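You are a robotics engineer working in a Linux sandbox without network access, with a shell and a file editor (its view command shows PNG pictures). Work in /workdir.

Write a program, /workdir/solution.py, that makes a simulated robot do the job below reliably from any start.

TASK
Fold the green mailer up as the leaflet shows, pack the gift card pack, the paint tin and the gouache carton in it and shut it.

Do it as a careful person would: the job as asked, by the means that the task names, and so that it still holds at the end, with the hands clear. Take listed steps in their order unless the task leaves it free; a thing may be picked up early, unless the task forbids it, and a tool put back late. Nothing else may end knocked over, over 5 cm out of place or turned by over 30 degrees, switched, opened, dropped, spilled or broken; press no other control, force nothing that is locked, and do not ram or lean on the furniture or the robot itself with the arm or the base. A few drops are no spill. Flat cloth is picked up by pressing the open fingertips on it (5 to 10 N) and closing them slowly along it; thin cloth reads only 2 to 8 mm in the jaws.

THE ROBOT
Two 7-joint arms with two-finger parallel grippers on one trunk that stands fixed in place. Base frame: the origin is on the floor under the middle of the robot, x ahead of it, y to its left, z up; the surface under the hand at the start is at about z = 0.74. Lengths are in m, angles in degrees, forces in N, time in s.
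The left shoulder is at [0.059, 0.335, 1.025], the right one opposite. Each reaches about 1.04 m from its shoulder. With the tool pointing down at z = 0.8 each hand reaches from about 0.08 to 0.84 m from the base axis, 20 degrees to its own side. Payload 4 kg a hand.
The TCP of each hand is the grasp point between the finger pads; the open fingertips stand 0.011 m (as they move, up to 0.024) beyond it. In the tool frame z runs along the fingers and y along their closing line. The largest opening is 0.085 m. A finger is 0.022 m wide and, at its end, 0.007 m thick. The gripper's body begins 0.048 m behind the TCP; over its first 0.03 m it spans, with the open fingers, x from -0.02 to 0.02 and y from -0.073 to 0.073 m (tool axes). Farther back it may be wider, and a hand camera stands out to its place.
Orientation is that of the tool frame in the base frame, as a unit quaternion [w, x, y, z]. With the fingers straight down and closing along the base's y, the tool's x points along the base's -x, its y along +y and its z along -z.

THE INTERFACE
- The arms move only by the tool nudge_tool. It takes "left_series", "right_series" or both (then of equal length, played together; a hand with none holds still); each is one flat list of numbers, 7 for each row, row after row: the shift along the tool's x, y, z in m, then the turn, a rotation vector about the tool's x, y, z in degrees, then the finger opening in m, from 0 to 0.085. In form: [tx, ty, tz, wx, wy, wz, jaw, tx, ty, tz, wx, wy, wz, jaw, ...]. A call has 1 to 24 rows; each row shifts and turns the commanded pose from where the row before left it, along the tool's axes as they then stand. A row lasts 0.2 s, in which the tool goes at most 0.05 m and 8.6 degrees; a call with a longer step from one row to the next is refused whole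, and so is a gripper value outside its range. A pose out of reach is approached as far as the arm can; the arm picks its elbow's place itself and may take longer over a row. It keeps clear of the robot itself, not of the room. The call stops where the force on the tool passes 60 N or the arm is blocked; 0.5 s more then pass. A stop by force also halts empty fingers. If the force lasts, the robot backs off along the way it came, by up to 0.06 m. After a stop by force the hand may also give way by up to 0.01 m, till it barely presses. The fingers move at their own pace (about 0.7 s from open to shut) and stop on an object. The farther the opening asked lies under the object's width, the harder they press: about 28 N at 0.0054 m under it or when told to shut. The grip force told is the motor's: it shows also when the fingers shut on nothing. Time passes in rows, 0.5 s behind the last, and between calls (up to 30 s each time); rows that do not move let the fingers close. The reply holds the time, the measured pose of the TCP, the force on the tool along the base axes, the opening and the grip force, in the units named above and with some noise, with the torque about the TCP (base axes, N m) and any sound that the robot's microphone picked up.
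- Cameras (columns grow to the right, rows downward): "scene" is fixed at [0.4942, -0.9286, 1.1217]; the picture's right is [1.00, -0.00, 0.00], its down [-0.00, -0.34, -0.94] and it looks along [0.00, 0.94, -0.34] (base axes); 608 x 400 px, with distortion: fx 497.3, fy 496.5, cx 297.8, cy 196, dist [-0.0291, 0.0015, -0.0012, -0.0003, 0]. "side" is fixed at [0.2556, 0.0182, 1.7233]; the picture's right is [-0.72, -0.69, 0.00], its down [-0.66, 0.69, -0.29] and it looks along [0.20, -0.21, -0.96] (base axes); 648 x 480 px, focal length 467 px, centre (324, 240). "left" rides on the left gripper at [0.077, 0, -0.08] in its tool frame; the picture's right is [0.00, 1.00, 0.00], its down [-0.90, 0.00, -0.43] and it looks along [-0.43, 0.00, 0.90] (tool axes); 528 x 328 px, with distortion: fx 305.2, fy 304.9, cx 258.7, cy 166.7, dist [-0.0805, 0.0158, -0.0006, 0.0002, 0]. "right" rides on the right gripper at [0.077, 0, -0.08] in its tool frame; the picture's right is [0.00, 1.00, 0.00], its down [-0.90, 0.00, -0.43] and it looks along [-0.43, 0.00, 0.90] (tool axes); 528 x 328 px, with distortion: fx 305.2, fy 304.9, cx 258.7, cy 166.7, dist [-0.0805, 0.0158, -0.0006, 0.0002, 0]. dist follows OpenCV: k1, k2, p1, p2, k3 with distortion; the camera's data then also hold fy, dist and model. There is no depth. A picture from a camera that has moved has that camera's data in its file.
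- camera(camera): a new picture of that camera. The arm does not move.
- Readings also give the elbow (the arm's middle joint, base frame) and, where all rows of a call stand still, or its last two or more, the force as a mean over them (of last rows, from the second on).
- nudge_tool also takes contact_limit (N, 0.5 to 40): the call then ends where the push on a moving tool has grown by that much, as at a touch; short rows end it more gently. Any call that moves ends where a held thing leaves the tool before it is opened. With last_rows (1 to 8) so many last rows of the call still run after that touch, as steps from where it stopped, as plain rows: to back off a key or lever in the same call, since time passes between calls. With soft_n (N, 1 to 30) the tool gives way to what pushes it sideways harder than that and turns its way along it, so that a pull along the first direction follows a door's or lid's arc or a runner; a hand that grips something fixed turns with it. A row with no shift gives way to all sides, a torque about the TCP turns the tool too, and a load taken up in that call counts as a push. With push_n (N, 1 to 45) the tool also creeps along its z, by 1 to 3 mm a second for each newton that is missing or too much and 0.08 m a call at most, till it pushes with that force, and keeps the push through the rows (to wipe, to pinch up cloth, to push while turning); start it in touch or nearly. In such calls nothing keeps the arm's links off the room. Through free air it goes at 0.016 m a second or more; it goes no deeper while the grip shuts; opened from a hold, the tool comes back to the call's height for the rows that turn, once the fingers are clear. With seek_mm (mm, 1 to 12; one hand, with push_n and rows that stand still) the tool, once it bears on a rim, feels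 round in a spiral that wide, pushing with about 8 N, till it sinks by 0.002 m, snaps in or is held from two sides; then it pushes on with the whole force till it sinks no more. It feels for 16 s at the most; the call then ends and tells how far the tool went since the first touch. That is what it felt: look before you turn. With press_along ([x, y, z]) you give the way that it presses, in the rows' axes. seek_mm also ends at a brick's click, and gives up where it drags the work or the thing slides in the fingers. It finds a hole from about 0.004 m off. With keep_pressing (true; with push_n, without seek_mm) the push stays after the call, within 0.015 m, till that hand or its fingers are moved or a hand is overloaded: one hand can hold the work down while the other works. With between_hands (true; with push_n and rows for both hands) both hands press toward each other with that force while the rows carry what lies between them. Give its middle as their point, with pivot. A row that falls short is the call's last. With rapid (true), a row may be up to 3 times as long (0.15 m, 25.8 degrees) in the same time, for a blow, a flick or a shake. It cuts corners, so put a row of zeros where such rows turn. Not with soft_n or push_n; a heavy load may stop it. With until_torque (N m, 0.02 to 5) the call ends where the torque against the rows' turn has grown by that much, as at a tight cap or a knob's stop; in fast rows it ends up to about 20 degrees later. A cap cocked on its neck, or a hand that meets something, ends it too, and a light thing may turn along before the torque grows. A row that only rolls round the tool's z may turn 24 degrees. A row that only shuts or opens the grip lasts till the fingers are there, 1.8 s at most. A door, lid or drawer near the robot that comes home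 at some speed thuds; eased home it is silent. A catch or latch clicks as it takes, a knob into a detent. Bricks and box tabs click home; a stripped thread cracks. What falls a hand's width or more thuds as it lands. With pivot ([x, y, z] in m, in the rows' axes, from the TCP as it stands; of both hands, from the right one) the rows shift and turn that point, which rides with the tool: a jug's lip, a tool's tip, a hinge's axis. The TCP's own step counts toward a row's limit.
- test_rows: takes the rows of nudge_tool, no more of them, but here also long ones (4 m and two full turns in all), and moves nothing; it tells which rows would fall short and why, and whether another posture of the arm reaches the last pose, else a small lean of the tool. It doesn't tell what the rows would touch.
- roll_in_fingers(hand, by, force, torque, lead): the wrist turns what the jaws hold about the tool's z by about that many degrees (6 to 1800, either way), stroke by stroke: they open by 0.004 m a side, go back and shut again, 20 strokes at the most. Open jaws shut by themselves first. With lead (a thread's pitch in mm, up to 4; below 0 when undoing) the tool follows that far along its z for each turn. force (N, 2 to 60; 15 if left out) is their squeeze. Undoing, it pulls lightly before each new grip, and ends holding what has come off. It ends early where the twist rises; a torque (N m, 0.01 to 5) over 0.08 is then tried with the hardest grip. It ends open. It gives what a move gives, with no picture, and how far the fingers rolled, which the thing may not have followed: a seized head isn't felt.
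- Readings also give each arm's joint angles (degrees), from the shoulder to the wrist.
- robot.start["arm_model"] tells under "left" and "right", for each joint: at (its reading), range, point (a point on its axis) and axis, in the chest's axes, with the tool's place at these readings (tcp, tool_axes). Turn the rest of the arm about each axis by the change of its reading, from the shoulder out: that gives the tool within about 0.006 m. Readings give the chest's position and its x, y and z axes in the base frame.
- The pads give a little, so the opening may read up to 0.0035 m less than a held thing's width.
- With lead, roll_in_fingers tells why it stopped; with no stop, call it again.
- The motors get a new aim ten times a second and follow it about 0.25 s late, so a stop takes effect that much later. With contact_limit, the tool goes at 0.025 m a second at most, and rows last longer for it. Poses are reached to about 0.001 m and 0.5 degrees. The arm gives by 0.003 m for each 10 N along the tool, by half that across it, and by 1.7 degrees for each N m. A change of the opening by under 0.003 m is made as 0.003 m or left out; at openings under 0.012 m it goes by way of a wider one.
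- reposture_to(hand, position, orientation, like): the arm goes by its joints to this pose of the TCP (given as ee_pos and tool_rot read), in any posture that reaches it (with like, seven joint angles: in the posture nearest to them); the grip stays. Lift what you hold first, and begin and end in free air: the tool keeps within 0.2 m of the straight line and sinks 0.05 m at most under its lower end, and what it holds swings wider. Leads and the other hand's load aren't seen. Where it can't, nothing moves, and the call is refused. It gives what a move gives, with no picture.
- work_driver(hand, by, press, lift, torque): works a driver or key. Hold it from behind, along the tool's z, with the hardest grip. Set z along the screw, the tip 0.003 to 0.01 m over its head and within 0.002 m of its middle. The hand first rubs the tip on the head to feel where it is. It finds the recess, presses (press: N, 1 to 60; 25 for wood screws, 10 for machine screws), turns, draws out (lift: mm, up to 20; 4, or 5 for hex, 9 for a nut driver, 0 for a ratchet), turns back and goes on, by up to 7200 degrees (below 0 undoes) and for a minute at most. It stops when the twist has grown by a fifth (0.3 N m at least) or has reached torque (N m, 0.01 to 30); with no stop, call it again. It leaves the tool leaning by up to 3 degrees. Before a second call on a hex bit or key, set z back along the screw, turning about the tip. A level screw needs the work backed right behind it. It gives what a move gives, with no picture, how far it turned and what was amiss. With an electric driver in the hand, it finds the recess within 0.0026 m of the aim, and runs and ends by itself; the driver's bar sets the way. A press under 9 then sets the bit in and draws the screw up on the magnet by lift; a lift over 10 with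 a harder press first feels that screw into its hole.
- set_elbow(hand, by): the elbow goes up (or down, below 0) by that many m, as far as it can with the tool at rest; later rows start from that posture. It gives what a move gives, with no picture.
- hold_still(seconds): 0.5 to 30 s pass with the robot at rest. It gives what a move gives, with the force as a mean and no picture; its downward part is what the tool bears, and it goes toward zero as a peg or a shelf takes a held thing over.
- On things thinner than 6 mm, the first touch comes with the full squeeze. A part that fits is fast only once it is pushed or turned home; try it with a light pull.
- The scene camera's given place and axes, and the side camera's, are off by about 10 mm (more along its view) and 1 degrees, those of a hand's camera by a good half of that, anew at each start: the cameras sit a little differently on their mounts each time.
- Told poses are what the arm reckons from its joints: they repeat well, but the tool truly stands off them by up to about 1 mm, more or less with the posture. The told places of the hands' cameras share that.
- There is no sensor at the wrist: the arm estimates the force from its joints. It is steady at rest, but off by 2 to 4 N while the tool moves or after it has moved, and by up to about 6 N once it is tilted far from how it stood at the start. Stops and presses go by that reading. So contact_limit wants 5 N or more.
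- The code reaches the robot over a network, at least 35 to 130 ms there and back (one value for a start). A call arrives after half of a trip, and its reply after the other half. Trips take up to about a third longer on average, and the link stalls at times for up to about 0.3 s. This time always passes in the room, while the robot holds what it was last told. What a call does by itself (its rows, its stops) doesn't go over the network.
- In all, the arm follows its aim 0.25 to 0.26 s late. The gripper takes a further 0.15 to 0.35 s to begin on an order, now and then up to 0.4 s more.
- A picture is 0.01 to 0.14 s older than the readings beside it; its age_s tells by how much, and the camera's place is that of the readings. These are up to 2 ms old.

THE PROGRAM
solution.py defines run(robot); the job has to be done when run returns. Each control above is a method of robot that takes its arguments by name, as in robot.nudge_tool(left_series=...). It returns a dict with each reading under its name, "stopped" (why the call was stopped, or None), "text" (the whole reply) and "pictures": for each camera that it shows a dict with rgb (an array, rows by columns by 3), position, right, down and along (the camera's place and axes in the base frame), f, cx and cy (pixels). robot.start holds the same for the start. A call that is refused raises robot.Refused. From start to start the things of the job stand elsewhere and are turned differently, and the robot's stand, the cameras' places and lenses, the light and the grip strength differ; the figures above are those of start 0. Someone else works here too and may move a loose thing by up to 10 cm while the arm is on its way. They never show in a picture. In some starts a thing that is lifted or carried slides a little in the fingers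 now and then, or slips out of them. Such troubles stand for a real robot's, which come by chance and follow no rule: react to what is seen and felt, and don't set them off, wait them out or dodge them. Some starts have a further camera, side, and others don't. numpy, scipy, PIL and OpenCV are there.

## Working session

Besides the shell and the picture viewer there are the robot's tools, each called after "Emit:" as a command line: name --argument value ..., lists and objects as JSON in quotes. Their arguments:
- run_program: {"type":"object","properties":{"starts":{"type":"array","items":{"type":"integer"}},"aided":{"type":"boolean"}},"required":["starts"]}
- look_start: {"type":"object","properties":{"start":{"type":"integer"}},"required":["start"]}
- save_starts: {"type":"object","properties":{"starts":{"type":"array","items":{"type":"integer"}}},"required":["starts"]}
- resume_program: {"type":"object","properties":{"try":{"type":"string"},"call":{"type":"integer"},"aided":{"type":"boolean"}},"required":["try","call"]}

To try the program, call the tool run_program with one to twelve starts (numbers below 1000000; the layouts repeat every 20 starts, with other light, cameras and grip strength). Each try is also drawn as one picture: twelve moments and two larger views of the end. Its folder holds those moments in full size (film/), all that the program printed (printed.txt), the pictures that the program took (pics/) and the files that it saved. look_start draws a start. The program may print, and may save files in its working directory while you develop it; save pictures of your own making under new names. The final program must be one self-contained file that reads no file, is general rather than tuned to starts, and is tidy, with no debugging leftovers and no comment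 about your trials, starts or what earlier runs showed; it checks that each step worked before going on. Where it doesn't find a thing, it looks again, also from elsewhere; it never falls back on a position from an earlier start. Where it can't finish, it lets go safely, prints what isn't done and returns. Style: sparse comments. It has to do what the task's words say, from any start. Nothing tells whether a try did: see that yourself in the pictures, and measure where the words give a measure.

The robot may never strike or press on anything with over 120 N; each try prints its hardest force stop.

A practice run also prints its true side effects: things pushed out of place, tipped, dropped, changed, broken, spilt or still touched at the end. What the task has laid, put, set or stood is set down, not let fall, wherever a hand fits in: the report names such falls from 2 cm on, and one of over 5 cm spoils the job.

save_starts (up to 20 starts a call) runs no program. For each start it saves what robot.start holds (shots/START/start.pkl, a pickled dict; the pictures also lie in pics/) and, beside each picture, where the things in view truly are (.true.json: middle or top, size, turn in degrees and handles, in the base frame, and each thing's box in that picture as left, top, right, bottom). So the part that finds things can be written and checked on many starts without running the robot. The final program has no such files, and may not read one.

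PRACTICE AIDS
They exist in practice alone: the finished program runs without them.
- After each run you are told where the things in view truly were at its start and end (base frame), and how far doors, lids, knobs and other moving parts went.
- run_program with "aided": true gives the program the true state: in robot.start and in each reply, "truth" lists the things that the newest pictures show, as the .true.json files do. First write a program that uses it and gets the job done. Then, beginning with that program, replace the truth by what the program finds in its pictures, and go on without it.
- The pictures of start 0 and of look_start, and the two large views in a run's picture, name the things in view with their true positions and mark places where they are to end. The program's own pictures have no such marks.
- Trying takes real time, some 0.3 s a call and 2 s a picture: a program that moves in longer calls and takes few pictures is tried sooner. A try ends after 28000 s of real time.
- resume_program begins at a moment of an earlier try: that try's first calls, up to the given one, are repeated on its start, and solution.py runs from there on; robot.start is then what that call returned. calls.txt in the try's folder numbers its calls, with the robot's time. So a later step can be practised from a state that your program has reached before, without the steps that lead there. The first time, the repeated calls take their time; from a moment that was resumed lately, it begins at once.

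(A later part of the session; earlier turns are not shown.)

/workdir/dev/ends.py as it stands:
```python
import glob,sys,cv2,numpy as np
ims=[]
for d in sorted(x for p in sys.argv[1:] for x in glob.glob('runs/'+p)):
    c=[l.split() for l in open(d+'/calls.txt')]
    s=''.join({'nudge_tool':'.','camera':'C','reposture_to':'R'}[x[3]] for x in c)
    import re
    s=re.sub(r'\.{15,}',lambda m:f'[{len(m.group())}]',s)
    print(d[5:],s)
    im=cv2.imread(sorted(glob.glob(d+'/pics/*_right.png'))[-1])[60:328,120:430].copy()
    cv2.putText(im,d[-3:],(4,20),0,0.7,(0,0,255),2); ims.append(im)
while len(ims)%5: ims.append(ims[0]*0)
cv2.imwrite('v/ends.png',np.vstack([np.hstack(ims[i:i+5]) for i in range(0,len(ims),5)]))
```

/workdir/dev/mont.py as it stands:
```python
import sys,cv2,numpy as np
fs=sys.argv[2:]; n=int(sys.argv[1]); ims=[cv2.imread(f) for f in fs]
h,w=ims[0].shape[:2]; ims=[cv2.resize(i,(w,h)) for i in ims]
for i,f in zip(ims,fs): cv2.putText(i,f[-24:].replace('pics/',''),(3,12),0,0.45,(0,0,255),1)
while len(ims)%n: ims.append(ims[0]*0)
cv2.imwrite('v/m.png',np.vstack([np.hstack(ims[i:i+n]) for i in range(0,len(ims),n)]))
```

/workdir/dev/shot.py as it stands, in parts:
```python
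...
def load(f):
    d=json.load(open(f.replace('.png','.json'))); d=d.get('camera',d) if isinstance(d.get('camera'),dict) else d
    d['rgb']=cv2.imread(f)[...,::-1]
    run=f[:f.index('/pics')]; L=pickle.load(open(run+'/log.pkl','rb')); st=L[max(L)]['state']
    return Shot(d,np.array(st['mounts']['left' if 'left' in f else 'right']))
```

View /workdir/v/m110.png

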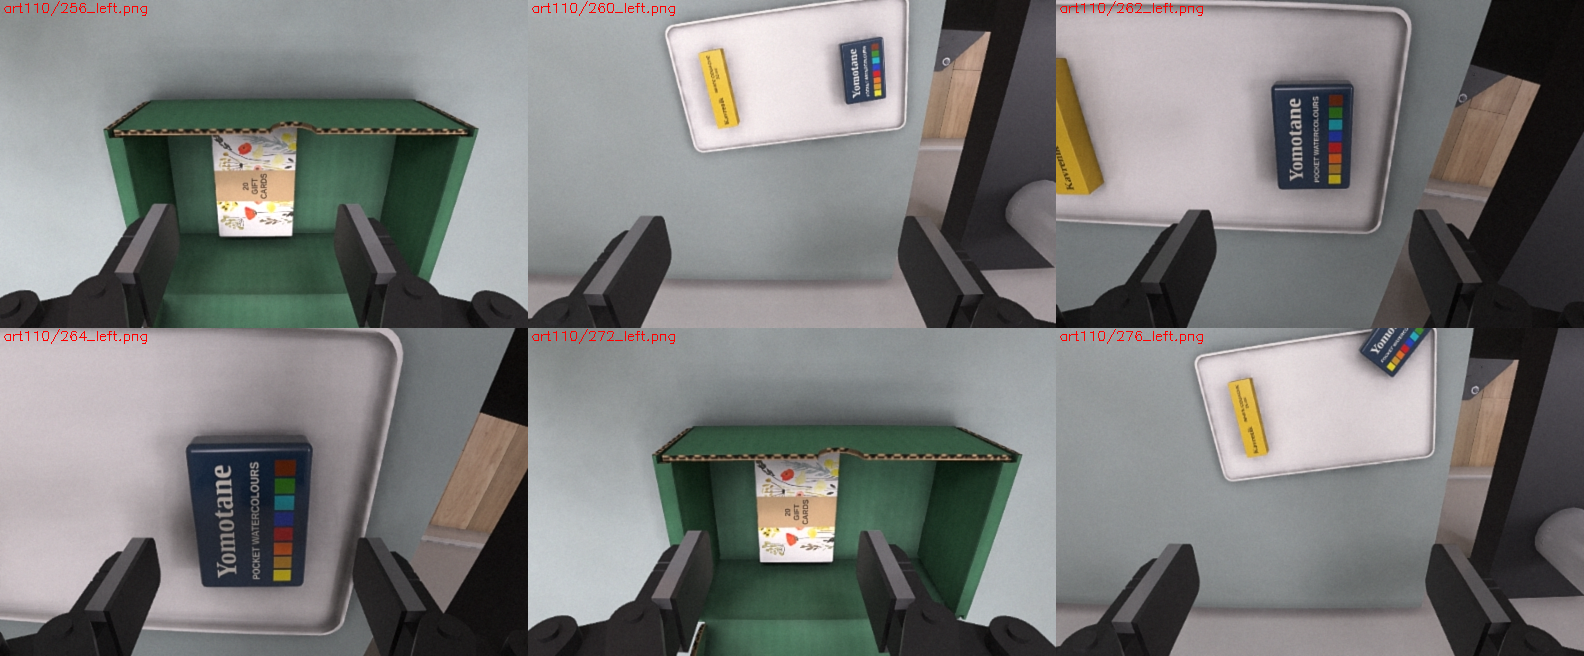

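Emit:
run_program --starts '[113,114,115,116,117,118,119]'

```text
start 113: the program ran to its end; ended at 571 s after 312 calls; force stops 0; side effects: none; picture: runs/069_start113/film.png
truly, at the start (base frame, m): green mailer middle [0.419, -0.145, 0.741], turned -150.0 degrees; gift card pack middle [0.393, 0.14, 0.752], turned -86.0 degrees; green mailer inside top [0.421, -0.148, 0.743], turned -150.0 degrees; paint tin middle [0.304, 0.13, 0.752], turned -81.0 degrees; gouache carton middle [0.476, 0.149, 0.753], turned -82.0 degrees; goods tray middle [0.388, 0.14, 0.745], turned -84.0 degrees; green mailer back wall middle [0.461, -0.219, 0.741], turned to -0.0 degrees (shut 90.0, open 0.0); green mailer lid middle [0.503, -0.292, 0.741], turned to -0.0 degrees (shut 90.0, open 0.0); green mailer right lid wing middle [0.415, -0.342, 0.741], turned to 0.0 degrees (shut 90.0, open 0.0); green mailer left lid wing middle [0.59, -0.243, 0.741], turned to 0.0 degrees (shut 90.0, open 0.0); green mailer right back ear middle [0.366, -0.272, 0.741], turned to 0.0 degrees (shut 90.0, open 0.0); green mailer left back ear middle [0.555, -0.164, 0.741], turned to 0.0 degrees (shut 90.0, open 0.0); green mailer tuck flap middle [0.542, -0.362, 0.741], turned to -0.0 degrees (shut 90.0, open 0.0); green mailer right outer wall middle [0.314, -0.204, 0.741], turned to -0.0 degrees (shut 90.0, open 0.0); green mailer left outer wall middle [0.523, -0.086, 0.741], turned to -0.0 degrees (shut 90.0, open 0.0); green mailer right wall top middle [0.284, -0.221, 0.741], turned to 0.0 degrees (shut 90.0, open 0.0)
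truly, at the end (base frame, m): green mailer middle [0.419, -0.209, 0.741], turned -90.0 degrees; gift card pack middle [0.422, -0.234, 0.751], turned 179.0 degrees; green mailer inside top [0.423, -0.209, 0.743], turned -90.0 degrees; paint tin middle [0.425, -0.24, 0.767], turned -180.0 degrees; gouache carton middle [0.422, -0.175, 0.752], turned -180.0 degrees; green mailer left wall top middle [0.419, -0.124, 0.804], turned to 91.8 degrees (shut 90.0, open 0.0); green mailer left outer wall middle [0.419, -0.121, 0.773], turned to 89.6 degrees (shut 90.0, open 0.0); green mailer right wall top middle [0.42, -0.295, 0.804], turned to 91.6 degrees (shut 90.0, open 0.0); green mailer left lid wing middle [0.42, -0.135, 0.779], turned to 97.1 degrees (shut 90.0, open 0.0); green mailer left inner wall middle [0.419, -0.128, 0.773], turned to 87.6 degrees (shut 90.0, open 0.0); green mailer left front ear middle [0.388, -0.124, 0.772], turned to 89.5 degrees (shut 90.0, open 0.0); green mailer left back ear middle [0.448, -0.124, 0.771], turned to 89.5 degrees (shut 90.0, open 0.0); green mailer right front ear middle [0.39, -0.295, 0.772], turned to 89.5 degrees (shut 90.0, open 0.0); green mailer right outer wall middle [0.42, -0.298, 0.773], turned to 89.6 degrees (shut 90.0, open 0.0); green mailer right lid wing middle [0.421, -0.284, 0.779], turned to 96.1 degrees (shut 90.0, open 0.0); green mailer right inner wall middle [0.42, -0.291, 0.773], turned to 87.7 degrees (shut 90.0, open 0.0)
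truly, parts that move: green mailer back wall turns from 90 (shut) to 0 (open) degrees: -0 at the start, -0 to 162.1 on the way, 91.2 at the end; green mailer lid turns from 90 (shut) to 0 (open) degrees: -0 at the start, -59.9 to 91.3 on the way, 91.3 at the end; green mailer right lid wing turns from 90 (shut) to 0 (open) degrees: 0 at the start, 0 to 169.2 on the way, 96.1 at the end; green mailer left lid wing turns from 90 (shut) to 0 (open) degrees: 0 at the start, 0 to 170.4 on the way, 97.1 at the end; green mailer right back ear turns from 90 (shut) to 0 (open) degrees: 0 at the start, -77.1 to 153.4 on the way, 89.5 at the end; green mailer left back ear turns from 90 (shut) to 0 (open) degrees: 0 at the start, -77.1 to 156 on the way, 89.5 at the end; green mailer tuck flap turns from 90 (shut) to 0 (open) degrees: -0 at the start, -0.4 to 114.9 on the way, 88.3 at the end; green mailer right outer wall turns from 90 (shut) to 0 (open) degrees: -0 at the start, -0 to 90.4 on the way, 89.6 at the end
The mailer is folded, packed and shut.

start 114: the program ran to its end; ended at 575 s after 317 calls; force stops 0; side effects: none; picture: runs/069_start114/film.png
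truly, at the start (base frame, m): green mailer middle [0.484, -0.192, 0.741], turned -160.0 degrees; gift card pack middle [0.507, 0.187, 0.752], turned -87.0 degrees; green mailer inside top [0.485, -0.195, 0.743], turned -160.0 degrees; paint tin middle [0.417, 0.179, 0.752], turned -82.0 degrees; gouache carton middle [0.589, 0.195, 0.753], turned -83.0 degrees; green mailer back wall middle [0.513, -0.272, 0.741], turned to -0.0 degrees (shut 90.0, open 0.0); green mailer right back ear middle [0.41, -0.307, 0.741], turned to 0.0 degrees (shut 90.0, open 0.0); goods tray middle [0.502, 0.187, 0.745], turned -85.0 degrees; green mailer right outer wall middle [0.371, -0.232, 0.741], turned to -0.0 degrees (shut 90.0, open 0.0); green mailer lid middle [0.541, -0.351, 0.741], turned to -0.0 degrees (shut 90.0, open 0.0); green mailer left back ear middle [0.615, -0.234, 0.741], turned to 0.0 degrees (shut 90.0, open 0.0); green mailer front wall middle [0.455, -0.111, 0.741], turned to 0.0 degrees (shut 90.0, open 0.0); green mailer right lid wing middle [0.447, -0.385, 0.741], turned to 0.0 degrees (shut 90.0, open 0.0); green mailer right wall top middle [0.338, -0.244, 0.741], turned to -0.0 degrees (shut 90.0, open 0.0); green mailer left outer wall middle [0.597, -0.151, 0.741], turned to -0.0 degrees (shut 90.0, open 0.0); green mailer right front ear middle [0.353, -0.149, 0.741], turned to -0.0 degrees (shut 90.0, open 0.0)
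truly, at the end (base frame, m): green mailer middle [0.419, -0.207, 0.741], turned -90.0 degrees; gift card pack middle [0.42, -0.233, 0.751], turned 179.0 degrees; green mailer inside top [0.423, -0.207, 0.743], turned -90.0 degrees; paint tin middle [0.42, -0.24, 0.767], turned 179.0 degrees; gouache carton middle [0.419, -0.173, 0.752], turned 179.0 degrees; green mailer left wall top middle [0.42, -0.122, 0.805], turned to 89.1 degrees (shut 90.0, open 0.0); green mailer left outer wall middle [0.42, -0.119, 0.773], turned to 89.6 degrees (shut 90.0, open 0.0); green mailer right wall top middle [0.419, -0.292, 0.804], turned to 92.7 degrees (shut 90.0, open 0.0); green mailer left inner wall middle [0.42, -0.126, 0.774], turned to 90.7 degrees (shut 90.0, open 0.0); green mailer left lid wing middle [0.421, -0.134, 0.779], turned to 98.5 degrees (shut 90.0, open 0.0); green mailer left front ear middle [0.389, -0.122, 0.772], turned to 89.5 degrees (shut 90.0, open 0.0); green mailer left back ear middle [0.449, -0.122, 0.771], turned to 89.5 degrees (shut 90.0, open 0.0); green mailer right front ear middle [0.389, -0.292, 0.772], turned to 89.5 degrees (shut 90.0, open 0.0); green mailer right outer wall middle [0.419, -0.296, 0.773], turned to 89.6 degrees (shut 90.0, open 0.0); green mailer right lid wing middle [0.421, -0.281, 0.779], turned to 98.1 degrees (shut 90.0, open 0.0); green mailer right inner wall middle [0.419, -0.289, 0.773], turned to 86.6 degrees (shut 90.0, open 0.0)
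truly, parts that move: green mailer back wall turns from 90 (shut) to 0 (open) degrees: -0 at the start, -0 to 162 on the way, 91.1 at the end; green mailer right back ear turns from 90 (shut) to 0 (open) degrees: 0 at the start, -76.8 to 154 on the way, 89.5 at the end; green mailer right outer wall turns from 90 (shut) to 0 (open) degrees: -0 at the start, -0 to 90.4 on the way, 89.6 at the end; green mailer lid turns from 90 (shut) to 0 (open) degrees: -0 at the start, -59.6 to 91.4 on the way, 91.4 at the end; green mailer left back ear turns from 90 (shut) to 0 (open) degrees: 0 at the start, -76.8 to 156.2 on the way, 89.5 at the end; green mailer front wall turns from 90 (shut) to 0 (open) degrees: 0 at the start, 0 to 105 on the way, 89.3 at the end; green mailer right lid wing turns from 90 (shut) to 0 (open) degrees: 0 at the start, 0 to 172 on the way, 98.1 at the end; green mailer right wall top turns from 90 (shut) to 0 (open) degrees: -0 at the start, -0 to 99.1 on the way, 92.7 at the end
The mailer is folded, packed and shut.

start 115: the program ran to its end; ended at 575 s after 308 calls; force stops 0; side effects: none; picture: runs/069_start115/film.png
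truly, at the start (base frame, m): green mailer middle [0.455, -0.055, 0.741], turned -56.0 degrees; gift card pack middle [0.478, 0.287, 0.752], turned -93.0 degrees; green mailer inside top [0.458, -0.053, 0.743], turned -56.0 degrees; paint tin middle [0.388, 0.288, 0.752], turned -88.0 degrees; gouache carton middle [0.561, 0.285, 0.753], turned -89.0 degrees; green mailer right back ear middle [0.585, -0.098, 0.741], turned to 0.0 degrees (shut 90.0, open 0.0); green mailer right outer wall middle [0.522, -0.154, 0.741], turned to -0.0 degrees (shut 90.0, open 0.0); green mailer back wall middle [0.525, -0.007, 0.741], turned to -0.0 degrees (shut 90.0, open 0.0); green mailer right wall top middle [0.541, -0.183, 0.741], turned to 0.0 degrees (shut 90.0, open 0.0); green mailer right lid wing middle [0.651, -0.043, 0.741], turned to 0.0 degrees (shut 90.0, open 0.0); green mailer right inner wall middle [0.56, -0.212, 0.741], turned to 0.0 degrees (shut 90.0, open 0.0); green mailer right front ear middle [0.446, -0.192, 0.741], turned to -0.0 degrees (shut 90.0, open 0.0); green mailer lid middle [0.595, 0.04, 0.741], turned to -0.0 degrees (shut 90.0, open 0.0); green mailer front wall middle [0.384, -0.103, 0.741], turned to 0.0 degrees (shut 90.0, open 0.0); green mailer left back ear middle [0.463, 0.082, 0.741], turned to 0.0 degrees (shut 90.0, open 0.0); goods tray middle [0.473, 0.287, 0.745], turned -91.0 degrees
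truly, at the end (base frame, m): green mailer middle [0.421, -0.204, 0.741], turned -90.0 degrees; gift card pack middle [0.421, -0.232, 0.751], turned 180.0 degrees; green mailer inside top [0.425, -0.204, 0.743], turned -90.0 degrees; paint tin middle [0.422, -0.24, 0.767], turned 179.0 degrees; gouache carton middle [0.421, -0.171, 0.752], turned -180.0 degrees; green mailer left wall top middle [0.42, -0.119, 0.805], turned to 88.5 degrees (shut 90.0, open 0.0); green mailer left outer wall middle [0.42, -0.116, 0.773], turned to 89.6 degrees (shut 90.0, open 0.0); green mailer right wall top middle [0.421, -0.289, 0.805], turned to 88.5 degrees (shut 90.0, open 0.0); green mailer left inner wall middle [0.42, -0.123, 0.774], turned to 90.8 degrees (shut 90.0, open 0.0); green mailer left lid wing middle [0.422, -0.131, 0.779], turned to 98.4 degrees (shut 90.0, open 0.0); green mailer left front ear middle [0.39, -0.119, 0.772], turned to 89.5 degrees (shut 90.0, open 0.0); green mailer left back ear middle [0.45, -0.119, 0.771], turned to 89.5 degrees (shut 90.0, open 0.0); green mailer right front ear middle [0.39, -0.289, 0.772], turned to 89.5 degrees (shut 90.0, open 0.0); green mailer right outer wall middle [0.421, -0.293, 0.773], turned to 89.6 degrees (shut 90.0, open 0.0); green mailer right lid wing middle [0.422, -0.278, 0.779], turned to 98.2 degrees (shut 90.0, open 0.0); green mailer right inner wall middle [0.421, -0.286, 0.774], turned to 90.9 degrees (shut 90.0, open 0.0)
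truly, parts that move: green mailer right back ear turns from 90 (shut) to 0 (open) degrees: 0 at the start, -76.7 to 151.9 on the way, 89.5 at the end; green mailer right outer wall turns from 90 (shut) to 0 (open) degrees: -0 at the start, -0 to 90.4 on the way, 89.6 at the end; green mailer back wall turns from 90 (shut) to 0 (open) degrees: -0 at the start, -0 to 162 on the way, 91.1 at the end; green mailer right wall top turns from 90 (shut) to 0 (open) degrees: 0 at the start, 0 to 97.9 on the way, 88.5 at the end; green mailer right lid wing turns from 90 (shut) to 0 (open) degrees: 0 at the start, 0 to 172 on the way, 98.2 at the end; green mailer right inner wall turns from 90 (shut) to 0 (open) degrees: 0 at the start, 0 to 110.4 on the way, 90.9 at the end; green mailer right front ear turns from 90 (shut) to 0 (open) degrees: -0 at the start, -0 to 155.3 on the way, 89.5 at the end; green mailer lid turns from 90 (shut) to 0 (open) degrees: -0 at the start, -59.7 to 91.4 on the way, 91.4 at the end
The mailer is folded, packed and shut.

start 116: the program ran to its end; ended at 544 s after 302 calls; force stops 0; side effects: none; picture: runs/069_start116/film.png
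truly, at the start (base frame, m): green mailer middle [0.482, -0.187, 0.741], turned -59.0 degrees; gift card pack middle [0.476, 0.202, 0.752], turned -109.0 degrees; green mailer inside top [0.485, -0.185, 0.743], turned -59.0 degrees; paint tin middle [0.39, 0.229, 0.752], turned -104.0 degrees; gouache carton middle [0.555, 0.178, 0.753], turned -105.0 degrees; green mailer back wall middle [0.556, -0.143, 0.741], turned to -0.0 degrees (shut 90.0, open 0.0); green mailer right outer wall middle [0.543, -0.29, 0.741], turned to -0.0 degrees (shut 90.0, open 0.0); green mailer front wall middle [0.409, -0.231, 0.741], turned to 0.0 degrees (shut 90.0, open 0.0); green mailer right back ear middle [0.61, -0.238, 0.741], turned to 0.0 degrees (shut 90.0, open 0.0); green mailer right front ear middle [0.465, -0.324, 0.741], turned to -0.0 degrees (shut 90.0, open 0.0); green mailer right wall top middle [0.561, -0.32, 0.741], turned to 0.0 degrees (shut 90.0, open 0.0); green mailer left outer wall middle [0.421, -0.084, 0.741], turned to -0.0 degrees (shut 90.0, open 0.0); green mailer left back ear middle [0.499, -0.051, 0.741], turned to 0.0 degrees (shut 90.0, open 0.0); green mailer lid middle [0.628, -0.101, 0.741], turned to -0.0 degrees (shut 90.0, open 0.0); goods tray middle [0.471, 0.204, 0.745], turned -107.0 degrees; green mailer left front ear middle [0.354, -0.137, 0.741], turned to -0.0 degrees (shut 90.0, open 0.0)
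truly, at the end (base frame, m): green mailer middle [0.42, -0.209, 0.741], turned -90.0 degrees; gift card pack middle [0.422, -0.233, 0.751], turned -180.0 degrees; green mailer inside top [0.424, -0.208, 0.743], turned -90.0 degrees; paint tin middle [0.423, -0.24, 0.767], turned -180.0 degrees; gouache carton middle [0.424, -0.174, 0.752], turned -180.0 degrees; green mailer left wall top middle [0.42, -0.123, 0.804], turned to 91.7 degrees (shut 90.0, open 0.0); green mailer left outer wall middle [0.419, -0.12, 0.773], turned to 89.6 degrees (shut 90.0, open 0.0); green mailer right wall top middle [0.421, -0.294, 0.805], turned to 89.3 degrees (shut 90.0, open 0.0); green mailer left lid wing middle [0.421, -0.135, 0.779], turned to 98.2 degrees (shut 90.0, open 0.0); green mailer left inner wall middle [0.42, -0.127, 0.773], turned to 87.6 degrees (shut 90.0, open 0.0); green mailer left front ear middle [0.389, -0.124, 0.772], turned to 89.5 degrees (shut 90.0, open 0.0); green mailer left back ear middle [0.449, -0.123, 0.771], turned to 89.5 degrees (shut 90.0, open 0.0); green mailer right front ear middle [0.39, -0.294, 0.772], turned to 89.5 degrees (shut 90.0, open 0.0); green mailer right outer wall middle [0.421, -0.297, 0.773], turned to 89.6 degrees (shut 90.0, open 0.0); green mailer right lid wing middle [0.422, -0.283, 0.779], turned to 96.5 degrees (shut 90.0, open 0.0); green mailer right inner wall middle [0.421, -0.29, 0.774], turned to 90.1 degrees (shut 90.0, open 0.0)
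truly, parts that move: green mailer back wall turns from 90 (shut) to 0 (open) degrees: -0 at the start, -0 to 161.9 on the way, 91 at the end; green mailer right outer wall turns from 90 (shut) to 0 (open) degrees: -0 at the start, -0 to 90.4 on the way, 89.6 at the end; green mailer front wall turns from 90 (shut) to 0 (open) degrees: 0 at the start, 0 to 104.9 on the way, 89.4 at the end; green mailer right back ear turns from 90 (shut) to 0 (open) degrees: 0 at the start, -76.6 to 151.1 on the way, 89.5 at the end; green mailer right front ear turns from 90 (shut) to 0 (open) degrees: -0 at the start, -0 to 158.7 on the way, 89.5 at the end; green mailer right wall top turns from 90 (shut) to 0 (open) degrees: 0 at the start, 0 to 98.6 on the way, 89.3 at the end; green mailer left outer wall turns from 90 (shut) to 0 (open) degrees: -0 at the start, -0 to 90.4 on the way, 89.6 at the end; green mailer left back ear turns from 90 (shut) to 0 (open) degrees: 0 at the start, -76.6 to 155.1 on the way, 89.5 at the end
The mailer is folded, packed and shut.

start 117: the program ran to its end; ended at 473 s after 244 calls; force stops 0; side effects: none; picture: runs/069_start117/film.png
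truly, at the start (base frame, m): green mailer middle [0.487, -0.17, 0.741], turned -63.0 degrees; gift card pack middle [0.464, 0.161, 0.752], turned -83.0 degrees; green mailer inside top [0.491, -0.168, 0.743], turned -63.0 degrees; paint tin middle [0.375, 0.147, 0.752], turned -78.0 degrees; gouache carton middle [0.546, 0.173, 0.753], turned -79.0 degrees; goods tray middle [0.459, 0.16, 0.745], turned -81.0 degrees; green mailer back wall middle [0.563, -0.132, 0.741], turned to -0.0 degrees (shut 90.0, open 0.0); green mailer right outer wall middle [0.541, -0.277, 0.741], turned to -0.0 degrees (shut 90.0, open 0.0); green mailer front wall middle [0.411, -0.209, 0.741], turned to 0.0 degrees (shut 90.0, open 0.0); green mailer right back ear middle [0.611, -0.23, 0.741], turned to 0.0 degrees (shut 90.0, open 0.0); green mailer left outer wall middle [0.433, -0.063, 0.741], turned to -0.0 degrees (shut 90.0, open 0.0); green mailer left back ear middle [0.513, -0.035, 0.741], turned to 0.0 degrees (shut 90.0, open 0.0); green mailer right wall top middle [0.557, -0.309, 0.741], turned to 0.0 degrees (shut 90.0, open 0.0); green mailer right front ear middle [0.461, -0.305, 0.741], turned to -0.0 degrees (shut 90.0, open 0.0); green mailer lid middle [0.638, -0.094, 0.741], turned to -0.0 degrees (shut 90.0, open 0.0); green mailer left front ear middle [0.363, -0.111, 0.741], turned to -0.0 degrees (shut 90.0, open 0.0)
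truly, at the end (base frame, m): green mailer middle [0.42, -0.209, 0.741], turned -90.0 degrees; gift card pack middle [0.389, 0.028, 0.748], turned -154.0 degrees; green mailer inside top [0.424, -0.209, 0.743], turned -90.0 degrees; paint tin middle [0.375, 0.147, 0.752], turned -78.0 degrees; gouache carton middle [0.546, 0.173, 0.753], turned -79.0 degrees; green mailer right lid wing middle [0.48, -0.283, 0.862], turned to 97.2 degrees (shut 90.0, open 0.0); green mailer right wall top middle [0.42, -0.294, 0.804], turned to 92.3 degrees (shut 90.0, open 0.0); green mailer tuck flap middle [0.517, -0.209, 0.921], turned to 50.4 degrees (shut 90.0, open 0.0); green mailer right front ear middle [0.39, -0.294, 0.772], turned to 89.5 degrees (shut 90.0, open 0.0); green mailer right outer wall middle [0.42, -0.298, 0.773], turned to 89.6 degrees (shut 90.0, open 0.0); green mailer lid middle [0.5, -0.209, 0.85], turned to -30.3 degrees (shut 90.0, open 0.0); green mailer front wall middle [0.366, -0.209, 0.773], turned to 90.2 degrees (shut 90.0, open 0.0); green mailer back wall middle [0.474, -0.209, 0.773], turned to 90.0 degrees (shut 90.0, open 0.0); green mailer left lid wing middle [0.48, -0.135, 0.862], turned to 97.5 degrees (shut 90.0, open 0.0); green mailer left wall top middle [0.42, -0.124, 0.804], turned to 92.9 degrees (shut 90.0, open 0.0); green mailer left inner wall middle [0.42, -0.128, 0.773], turned to 86.5 degrees (shut 90.0, open 0.0)
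truly, parts that move: green mailer back wall turns from 90 (shut) to 0 (open) degrees: -0 at the start, -0 to 161.9 on the way, 90 at the end; green mailer right outer wall turns from 90 (shut) to 0 (open) degrees: -0 at the start, -0 to 90.4 on the way, 89.6 at the end; green mailer front wall turns from 90 (shut) to 0 (open) degrees: 0 at the start, 0 to 105.1 on the way, 90.2 at the end; green mailer right back ear turns from 90 (shut) to 0 (open) degrees: 0 at the start, -76.4 to 153.8 on the way, 89.5 at the end; green mailer left outer wall turns from 90 (shut) to 0 (open) degrees: -0 at the start, -0.2 to 90.4 on the way, 89.6 at the end; green mailer left back ear turns from 90 (shut) to 0 (open) degrees: 0 at the start, -76.4 to 154.9 on the way, 89.5 at the end; green mailer right wall top turns from 90 (shut) to 0 (open) degrees: 0 at the start, 0 to 99.1 on the way, 92.3 at the end; green mailer right front ear turns from 90 (shut) to 0 (open) degrees: -0 at the start, -0 to 157.1 on the way, 89.5 at the end
Stopped, as a move fell short: stopped in row 4 (left hand): the arm was blocked (upper arm on something outside); the commanded pose is now the measured one. Not done: pack the goods; shut the lid

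start 118: the program ran to its end; ended at 496 s after 258 calls; force stops 0; side effects: none; picture: runs/069_start118/film.png
truly, at the start (base frame, m): green mailer middle [0.416, -0.098, 0.741], turned -71.0 degrees; gift card pack middle [0.486, 0.291, 0.752], turned -78.0 degrees; green mailer inside top [0.42, -0.096, 0.743], turned -71.0 degrees; paint tin middle [0.398, 0.269, 0.752], turned -73.0 degrees; gouache carton middle [0.566, 0.311, 0.753], turned -74.0 degrees; goods tray middle [0.481, 0.29, 0.745], turned -76.0 degrees; green mailer left outer wall middle [0.377, 0.016, 0.741], turned to -0.0 degrees (shut 90.0, open 0.0); green mailer left front ear middle [0.301, -0.022, 0.741], turned to -0.0 degrees (shut 90.0, open 0.0); green mailer front wall middle [0.335, -0.125, 0.741], turned to 0.0 degrees (shut 90.0, open 0.0); green mailer left wall top middle [0.365, 0.049, 0.741], turned to 0.0 degrees (shut 90.0, open 0.0); green mailer left back ear middle [0.46, 0.033, 0.741], turned to 0.0 degrees (shut 90.0, open 0.0); green mailer back wall middle [0.497, -0.07, 0.741], turned to -0.0 degrees (shut 90.0, open 0.0); green mailer left inner wall middle [0.354, 0.081, 0.741], turned to 0.0 degrees (shut 90.0, open 0.0); green mailer right front ear middle [0.372, -0.228, 0.741], turned to -0.0 degrees (shut 90.0, open 0.0); green mailer right outer wall middle [0.455, -0.211, 0.741], turned to -0.0 degrees (shut 90.0, open 0.0); green mailer left lid wing middle [0.543, 0.053, 0.741], turned to 0.0 degrees (shut 90.0, open 0.0)
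truly, at the end (base frame, m): green mailer middle [0.42, -0.21, 0.741], turned -90.0 degrees; gift card pack middle [0.363, -0.037, 0.748], turned 180.0 degrees; green mailer inside top [0.424, -0.21, 0.743], turned -90.0 degrees; paint tin middle [0.398, 0.269, 0.752], turned -73.0 degrees; gouache carton middle [0.566, 0.311, 0.753], turned -74.0 degrees; green mailer right lid wing middle [0.481, -0.284, 0.861], turned to 98.1 degrees (shut 90.0, open 0.0); green mailer right wall top middle [0.42, -0.295, 0.804], turned to 92.6 degrees (shut 90.0, open 0.0); green mailer tuck flap middle [0.518, -0.21, 0.921], turned to 50.2 degrees (shut 90.0, open 0.0); green mailer right outer wall middle [0.42, -0.299, 0.773], turned to 89.6 degrees (shut 90.0, open 0.0); green mailer right inner wall middle [0.42, -0.292, 0.773], turned to 86.8 degrees (shut 90.0, open 0.0); green mailer right back ear middle [0.45, -0.295, 0.771], turned to 89.5 degrees (shut 90.0, open 0.0); green mailer lid middle [0.501, -0.21, 0.85], turned to -30.9 degrees (shut 90.0, open 0.0); green mailer front wall middle [0.366, -0.21, 0.773], turned to 90.0 degrees (shut 90.0, open 0.0); green mailer back wall middle [0.474, -0.21, 0.773], turned to 90.3 degrees (shut 90.0, open 0.0); green mailer left lid wing middle [0.481, -0.136, 0.862], turned to 95.8 degrees (shut 90.0, open 0.0); green mailer left wall top middle [0.42, -0.125, 0.804], turned to 92.9 degrees (shut 90.0, open 0.0)
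truly, parts that move: green mailer left outer wall turns from 90 (shut) to 0 (open) degrees: -0 at the start, -0 to 90.4 on the way, 89.6 at the end; green mailer left front ear turns from 90 (shut) to 0 (open) degrees: -0 at the start, -0 to 155.5 on the way, 89.5 at the end; green mailer front wall turns from 90 (shut) to 0 (open) degrees: 0 at the start, 0 to 104.8 on the way, 90 at the end; green mailer left wall top turns from 90 (shut) to 0 (open) degrees: 0 at the start, 0 to 99.6 on the way, 92.9 at the end; green mailer left back ear turns from 90 (shut) to 0 (open) degrees: 0 at the start, -76.8 to 156.9 on the way, 89.5 at the end; green mailer back wall turns from 90 (shut) to 0 (open) degrees: -0 at the start, -0 to 162 on the way, 90.3 at the end; green mailer left inner wall turns from 90 (shut) to 0 (open) degrees: 0 at the start, 0 to 109.8 on the way, 86.5 at the end; green mailer right front ear turns from 90 (shut) to 0 (open) degrees: -0 at the start, -0 to 157 on the way, 89.5 at the end
Stopped, as the gift card pack could not be picked up. Not done: pack the goods; shut the lid

start 119: the program ran to its end; ended at 550 s after 296 calls; force stops 0; side effects: none; picture: runs/069_start119/film.png
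truly, at the start (base frame, m): green mailer middle [0.437, -0.144, 0.741], turned -130.0 degrees; gift card pack middle [0.486, 0.19, 0.752], turned -78.0 degrees; green mailer inside top [0.441, -0.147, 0.743], turned -130.0 degrees; paint tin middle [0.399, 0.169, 0.752], turned -73.0 degrees; gouache carton middle [0.567, 0.209, 0.753], turned -74.0 degrees; green mailer back wall middle [0.503, -0.199, 0.741], turned to -0.0 degrees (shut 90.0, open 0.0); goods tray middle [0.481, 0.189, 0.745], turned -76.0 degrees; green mailer lid middle [0.568, -0.253, 0.741], turned to -0.0 degrees (shut 90.0, open 0.0); green mailer right back ear middle [0.432, -0.282, 0.741], turned to 0.0 degrees (shut 90.0, open 0.0); green mailer left back ear middle [0.572, -0.115, 0.741], turned to 0.0 degrees (shut 90.0, open 0.0); green mailer right lid wing middle [0.504, -0.33, 0.741], turned to 0.0 degrees (shut 90.0, open 0.0); green mailer left lid wing middle [0.632, -0.176, 0.741], turned to 0.0 degrees (shut 90.0, open 0.0); green mailer right outer wall middle [0.361, -0.237, 0.741], turned to -0.0 degrees (shut 90.0, open 0.0); green mailer left outer wall middle [0.514, -0.052, 0.741], turned to -0.0 degrees (shut 90.0, open 0.0); green mailer tuck flap middle [0.629, -0.304, 0.741], turned to -0.0 degrees (shut 90.0, open 0.0); green mailer right wall top middle [0.338, -0.263, 0.741], turned to 0.0 degrees (shut 90.0, open 0.0)
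truly, at the end (base frame, m): green mailer middle [0.42, -0.208, 0.741], turned -90.0 degrees; gift card pack middle [0.421, -0.232, 0.751], turned -179.0 degrees; green mailer inside top [0.424, -0.208, 0.743], turned -90.0 degrees; paint tin middle [0.422, -0.238, 0.767], turned -180.0 degrees; gouache carton middle [0.42, -0.174, 0.752], turned -180.0 degrees; green mailer left wall top middle [0.42, -0.123, 0.804], turned to 91.7 degrees (shut 90.0, open 0.0); green mailer left outer wall middle [0.42, -0.119, 0.773], turned to 89.6 degrees (shut 90.0, open 0.0); green mailer right wall top middle [0.421, -0.293, 0.804], turned to 92.0 degrees (shut 90.0, open 0.0); green mailer left lid wing middle [0.421, -0.134, 0.779], turned to 97.2 degrees (shut 90.0, open 0.0); green mailer left inner wall middle [0.42, -0.127, 0.773], turned to 87.7 degrees (shut 90.0, open 0.0); green mailer left front ear middle [0.389, -0.123, 0.772], turned to 89.5 degrees (shut 90.0, open 0.0); green mailer left back ear middle [0.449, -0.123, 0.771], turned to 89.5 degrees (shut 90.0, open 0.0); green mailer right front ear middle [0.391, -0.293, 0.772], turned to 89.5 degrees (shut 90.0, open 0.0); green mailer right outer wall middle [0.421, -0.297, 0.773], turned to 89.6 degrees (shut 90.0, open 0.0); green mailer right lid wing middle [0.422, -0.282, 0.779], turned to 97.8 degrees (shut 90.0, open 0.0); green mailer right inner wall middle [0.421, -0.289, 0.773], turned to 87.3 degrees (shut 90.0, open 0.0)
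truly, parts that move: green mailer back wall turns from 90 (shut) to 0 (open) degrees: -0 at the start, -0 to 161.9 on the way, 91.1 at the end; green mailer lid turns from 90 (shut) to 0 (open) degrees: -0 at the start, -59.9 to 91.3 on the way, 91.3 at the end; green mailer right back ear turns from 90 (shut) to 0 (open) degrees: 0 at the start, -76.6 to 158.6 on the way, 89.5 at the end; green mailer left back ear turns from 90 (shut) to 0 (open) degrees: 0 at the start, -76.6 to 154.9 on the way, 89.5 at the end; green mailer right lid wing turns from 90 (shut) to 0 (open) degrees: 0 at the start, 0 to 172 on the way, 97.8 at the end; green mailer left lid wing turns from 90 (shut) to 0 (open) degrees: 0 at the start, 0 to 170.7 on the way, 97.2 at the end; green mailer right outer wall turns from 90 (shut) to 0 (open) degrees: -0 at the start, -0 to 90.4 on the way, 89.6 at the end; green mailer left outer wall turns from 90 (shut) to 0 (open) degrees: -0 at the start, -0 to 90.4 on the way, 89.6 at the end
The mailer is folded, packed and shut.
```

```bash
cd /workdir && python3 dev/ends.py '069*' && for s in 117 118; do echo == $s; tail -n +200 runs/069_start$s/calls.txt | awk '{printf "%s:%s%s ",$1,$2,($4=="camera"?"C":"")}'; echo; ls runs/069_start$s/pics/*.png | sed 's/.*\///' | tail -28 | tr '\n' ' '; echo; done
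```

```text
069_start113 RR.CC..CC..CC.CC.CC......CC..CC[27]C[135]C.CC.C...C.C.C....C.C.....C...C.C.C.....C...C.C.C....C.C.....C...C.C.C....C.C.....C..C.C..C[20]CC...CC
069_start114 RR.CC..CC..CC.CC.CC......CC.CC.....CC..CC[27]C[143]C.CC.C...C.C.C....C.C.....C...C.C.C....C.C.....C...C.C.C....C.C.....C..C.C..C[21]CC...CC
069_start115 RR.CC..CC..CC.CC.CC......CC.CC.....CC..CC[27]C[135]C.CC.C...C.C.C....C.C.....C...C.C.C....C.C.....C...C.C.C....C.C.....C..C.C..C[20]CC...CC
069_start116 RR.CC..CC..CC.CC.CC.....CC.CC.....CC..CC[27]C[129]C.CC.C...C.C.C....C.C.....C...C.C.C....C.C.....C...C.C.C....C.C.....C..C.C..C[21]CC...CC
069_start117 RR.CC..CC..CC.CC.CC.....CC.CC.....CC..CC[27]C[137]C.CC.C...C.C.C......C...C.C..C..C......
069_start118 RR.CC..CC..CC.CC.CC.....CC..CC[27]C[133]C.CC.C...C.C.C....C...C...C.C..C..C..C..C..C..C..C..C..C..C..C.....
069_start119 RR.CC..CC..CC.CC.CC.....CC..CC[27]C[129]C.CC.C...C.C.C....C.C.....C...C.C.C..C.C....C.C.....C...C.C.C....C.C.....C..C.C..C[20]CC...CC
== 117
200:398.4 201:402.1 202:404.4 203:405.8 204:406.7 205:408.3 206:408.3C 207:412.5 208:412.6C 209:412.6C 210:414.5 211:414.6C 212:415.5 213:420.9 214:422.9 215:422.9C 216:424.9 217:425.0C 218:426.4 219:426.5C 220:428.5 221:430.7 222:431.4 223:434.3 224:435.1 225:437.6 226:437.7C 227:440.4 228:442.7 229:445.8 230:445.9C 231:448.5 232:448.6C 233:449.8 234:452.8 235:452.9C 236:454.1 237:459.7 238:459.9C 239:461.7 240:463.4 241:464.8 242:468.3 243:469.5 244:473.3 
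011_right.png 015_left.png 016_right.png 019_left.png 020_right.png 022_left.png 023_right.png 030_left.png 031_right.png 034_left.png 035_right.png 042_left.png 043_right.png 047_left.png 048_right.png 087_right.png 245_right.png 247_left.png 248_right.png 250_right.png 254_left.png 256_left.png 258_left.png 266_left.png 270_left.png 272_left.png 275_left.png 279_left.png 
== 118
200:416.8 201:416.8C 202:419.3 203:419.4C 204:420.6 205:420.7C 206:422.7 207:424.5 208:425.3 209:428.4 210:428.5C 211:430.0 212:430.8 213:433.4 214:433.4C 215:436.2 216:437.9 217:441.0 218:441.1C 219:444.5 220:444.6C 221:445.9 222:449.7 223:449.7C 224:451.0 225:454.0 226:454.1C 227:455.3 228:458.3 229:458.3C 230:459.6 231:462.6 232:462.6C 233:464.0 234:466.9 235:467.0C 236:468.2 237:471.4 238:471.5C 239:472.9 240:474.3 241:474.3C 242:475.6 243:476.5 244:476.6C 245:478.0 246:479.3 247:479.4C 248:480.6 249:481.6 250:481.7C 251:482.9 252:484.2 253:484.3C 254:485.6 255:487.1 256:490.9 257:492.1 258:495.9 
023_right.png 030_left.png 031_right.png 035_left.png 036_right.png 075_right.png 229_right.png 231_left.png 232_right.png 234_right.png 239_left.png 241_left.png 243_left.png 248_right.png 252_left.png 257_left.png 259_left.png 262_left.png 265_left.png 268_left.png 272_left.png 275_left.png 278_left.png 281_left.png 284_left.png 287_left.png 290_left.png 293_left.png 
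```

View /workdir/runs/069_start117/film.png

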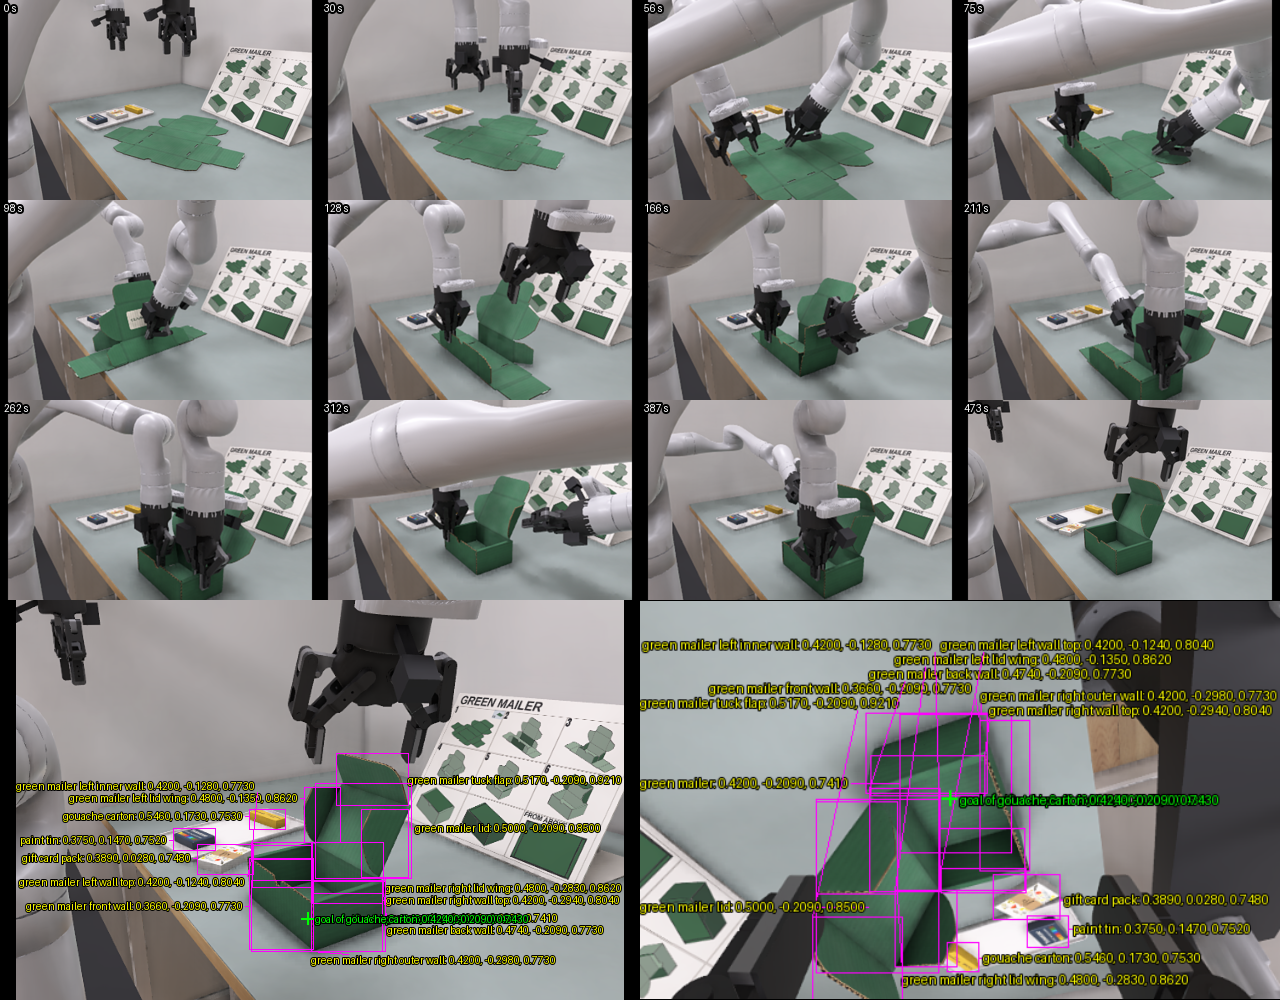

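```bash
cd /workdir && p=runs/069_start117/pics; q=runs/069_start118/pics; python3 dev/mont.py 3 $p/266_left.png $p/270_left.png $p/272_left.png $p/275_left.png $p/279_left.png $q/252_left.png $q/257_left.png $q/259_left.png $q/262_left.png $q/265_left.png $q/278_left.png $q/281_left.png && cp v/m.png v/m117.png; for f in $p/27[0259]_left.json $q/2[5-9]*_left.json; do python3 -c "
import json,sys,numpy as np
d=json.load(open('$f')); print('$f'[-26:],np.round(d['position'],3),np.round(d['along'],2))"; done
```

```text
tart117/pics/270_left.json [0.45  0.073 1.128] [ 0.    0.43 -0.9 ]
tart117/pics/272_left.json [0.242 0.137 0.943] [ 0.01  0.43 -0.9 ]
tart117/pics/275_left.json [0.275 0.185 0.942] [-0.43  0.02 -0.9 ]
tart117/pics/279_left.json [0.133 0.225 0.943] [ 0.43  0.02 -0.9 ]
tart118/pics/252_left.json [ 0.313 -0.229  0.943] [ 0.43  0.   -0.9 ]
tart118/pics/257_left.json [0.45  0.073 1.129] [-0.    0.43 -0.9 ]
tart118/pics/259_left.json [0.24  0.169 0.943] [ 0.02  0.43 -0.9 ]
tart118/pics/262_left.json [0.326 0.18  0.943] [-0.43  0.02 -0.9 ]
tart118/pics/265_left.json [0.238 0.179 0.943] [ 0.01  0.43 -0.9 ]
tart118/pics/268_left.json [0.325 0.192 0.943] [-0.43  0.01 -0.9 ]
tart118/pics/272_left.json [0.239 0.188 0.942] [-0.    0.43 -0.9 ]
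tart118/pics/275_left.json [0.325 0.2   0.942] [-0.43  0.01 -0.9 ]
tart118/pics/278_left.json [0.238 0.195 0.944] [ 0.01  0.43 -0.9 ]
tart118/pics/281_left.json [0.227 0.12  0.944] [ 0.04  0.43 -0.9 ]
tart118/pics/284_left.json [0.208 0.131 0.944] [-0.02  0.43 -0.9 ]
tart118/pics/287_left.json [0.229 0.055 0.943] [ 0.01  0.43 -0.9 ]
tart118/pics/290_left.json [0.21  0.078 0.943] [-0.02  0.43 -0.9 ]
tart118/pics/293_left.json [0.23  0.003 0.942] [ 0.01  0.43 -0.9 ]
```

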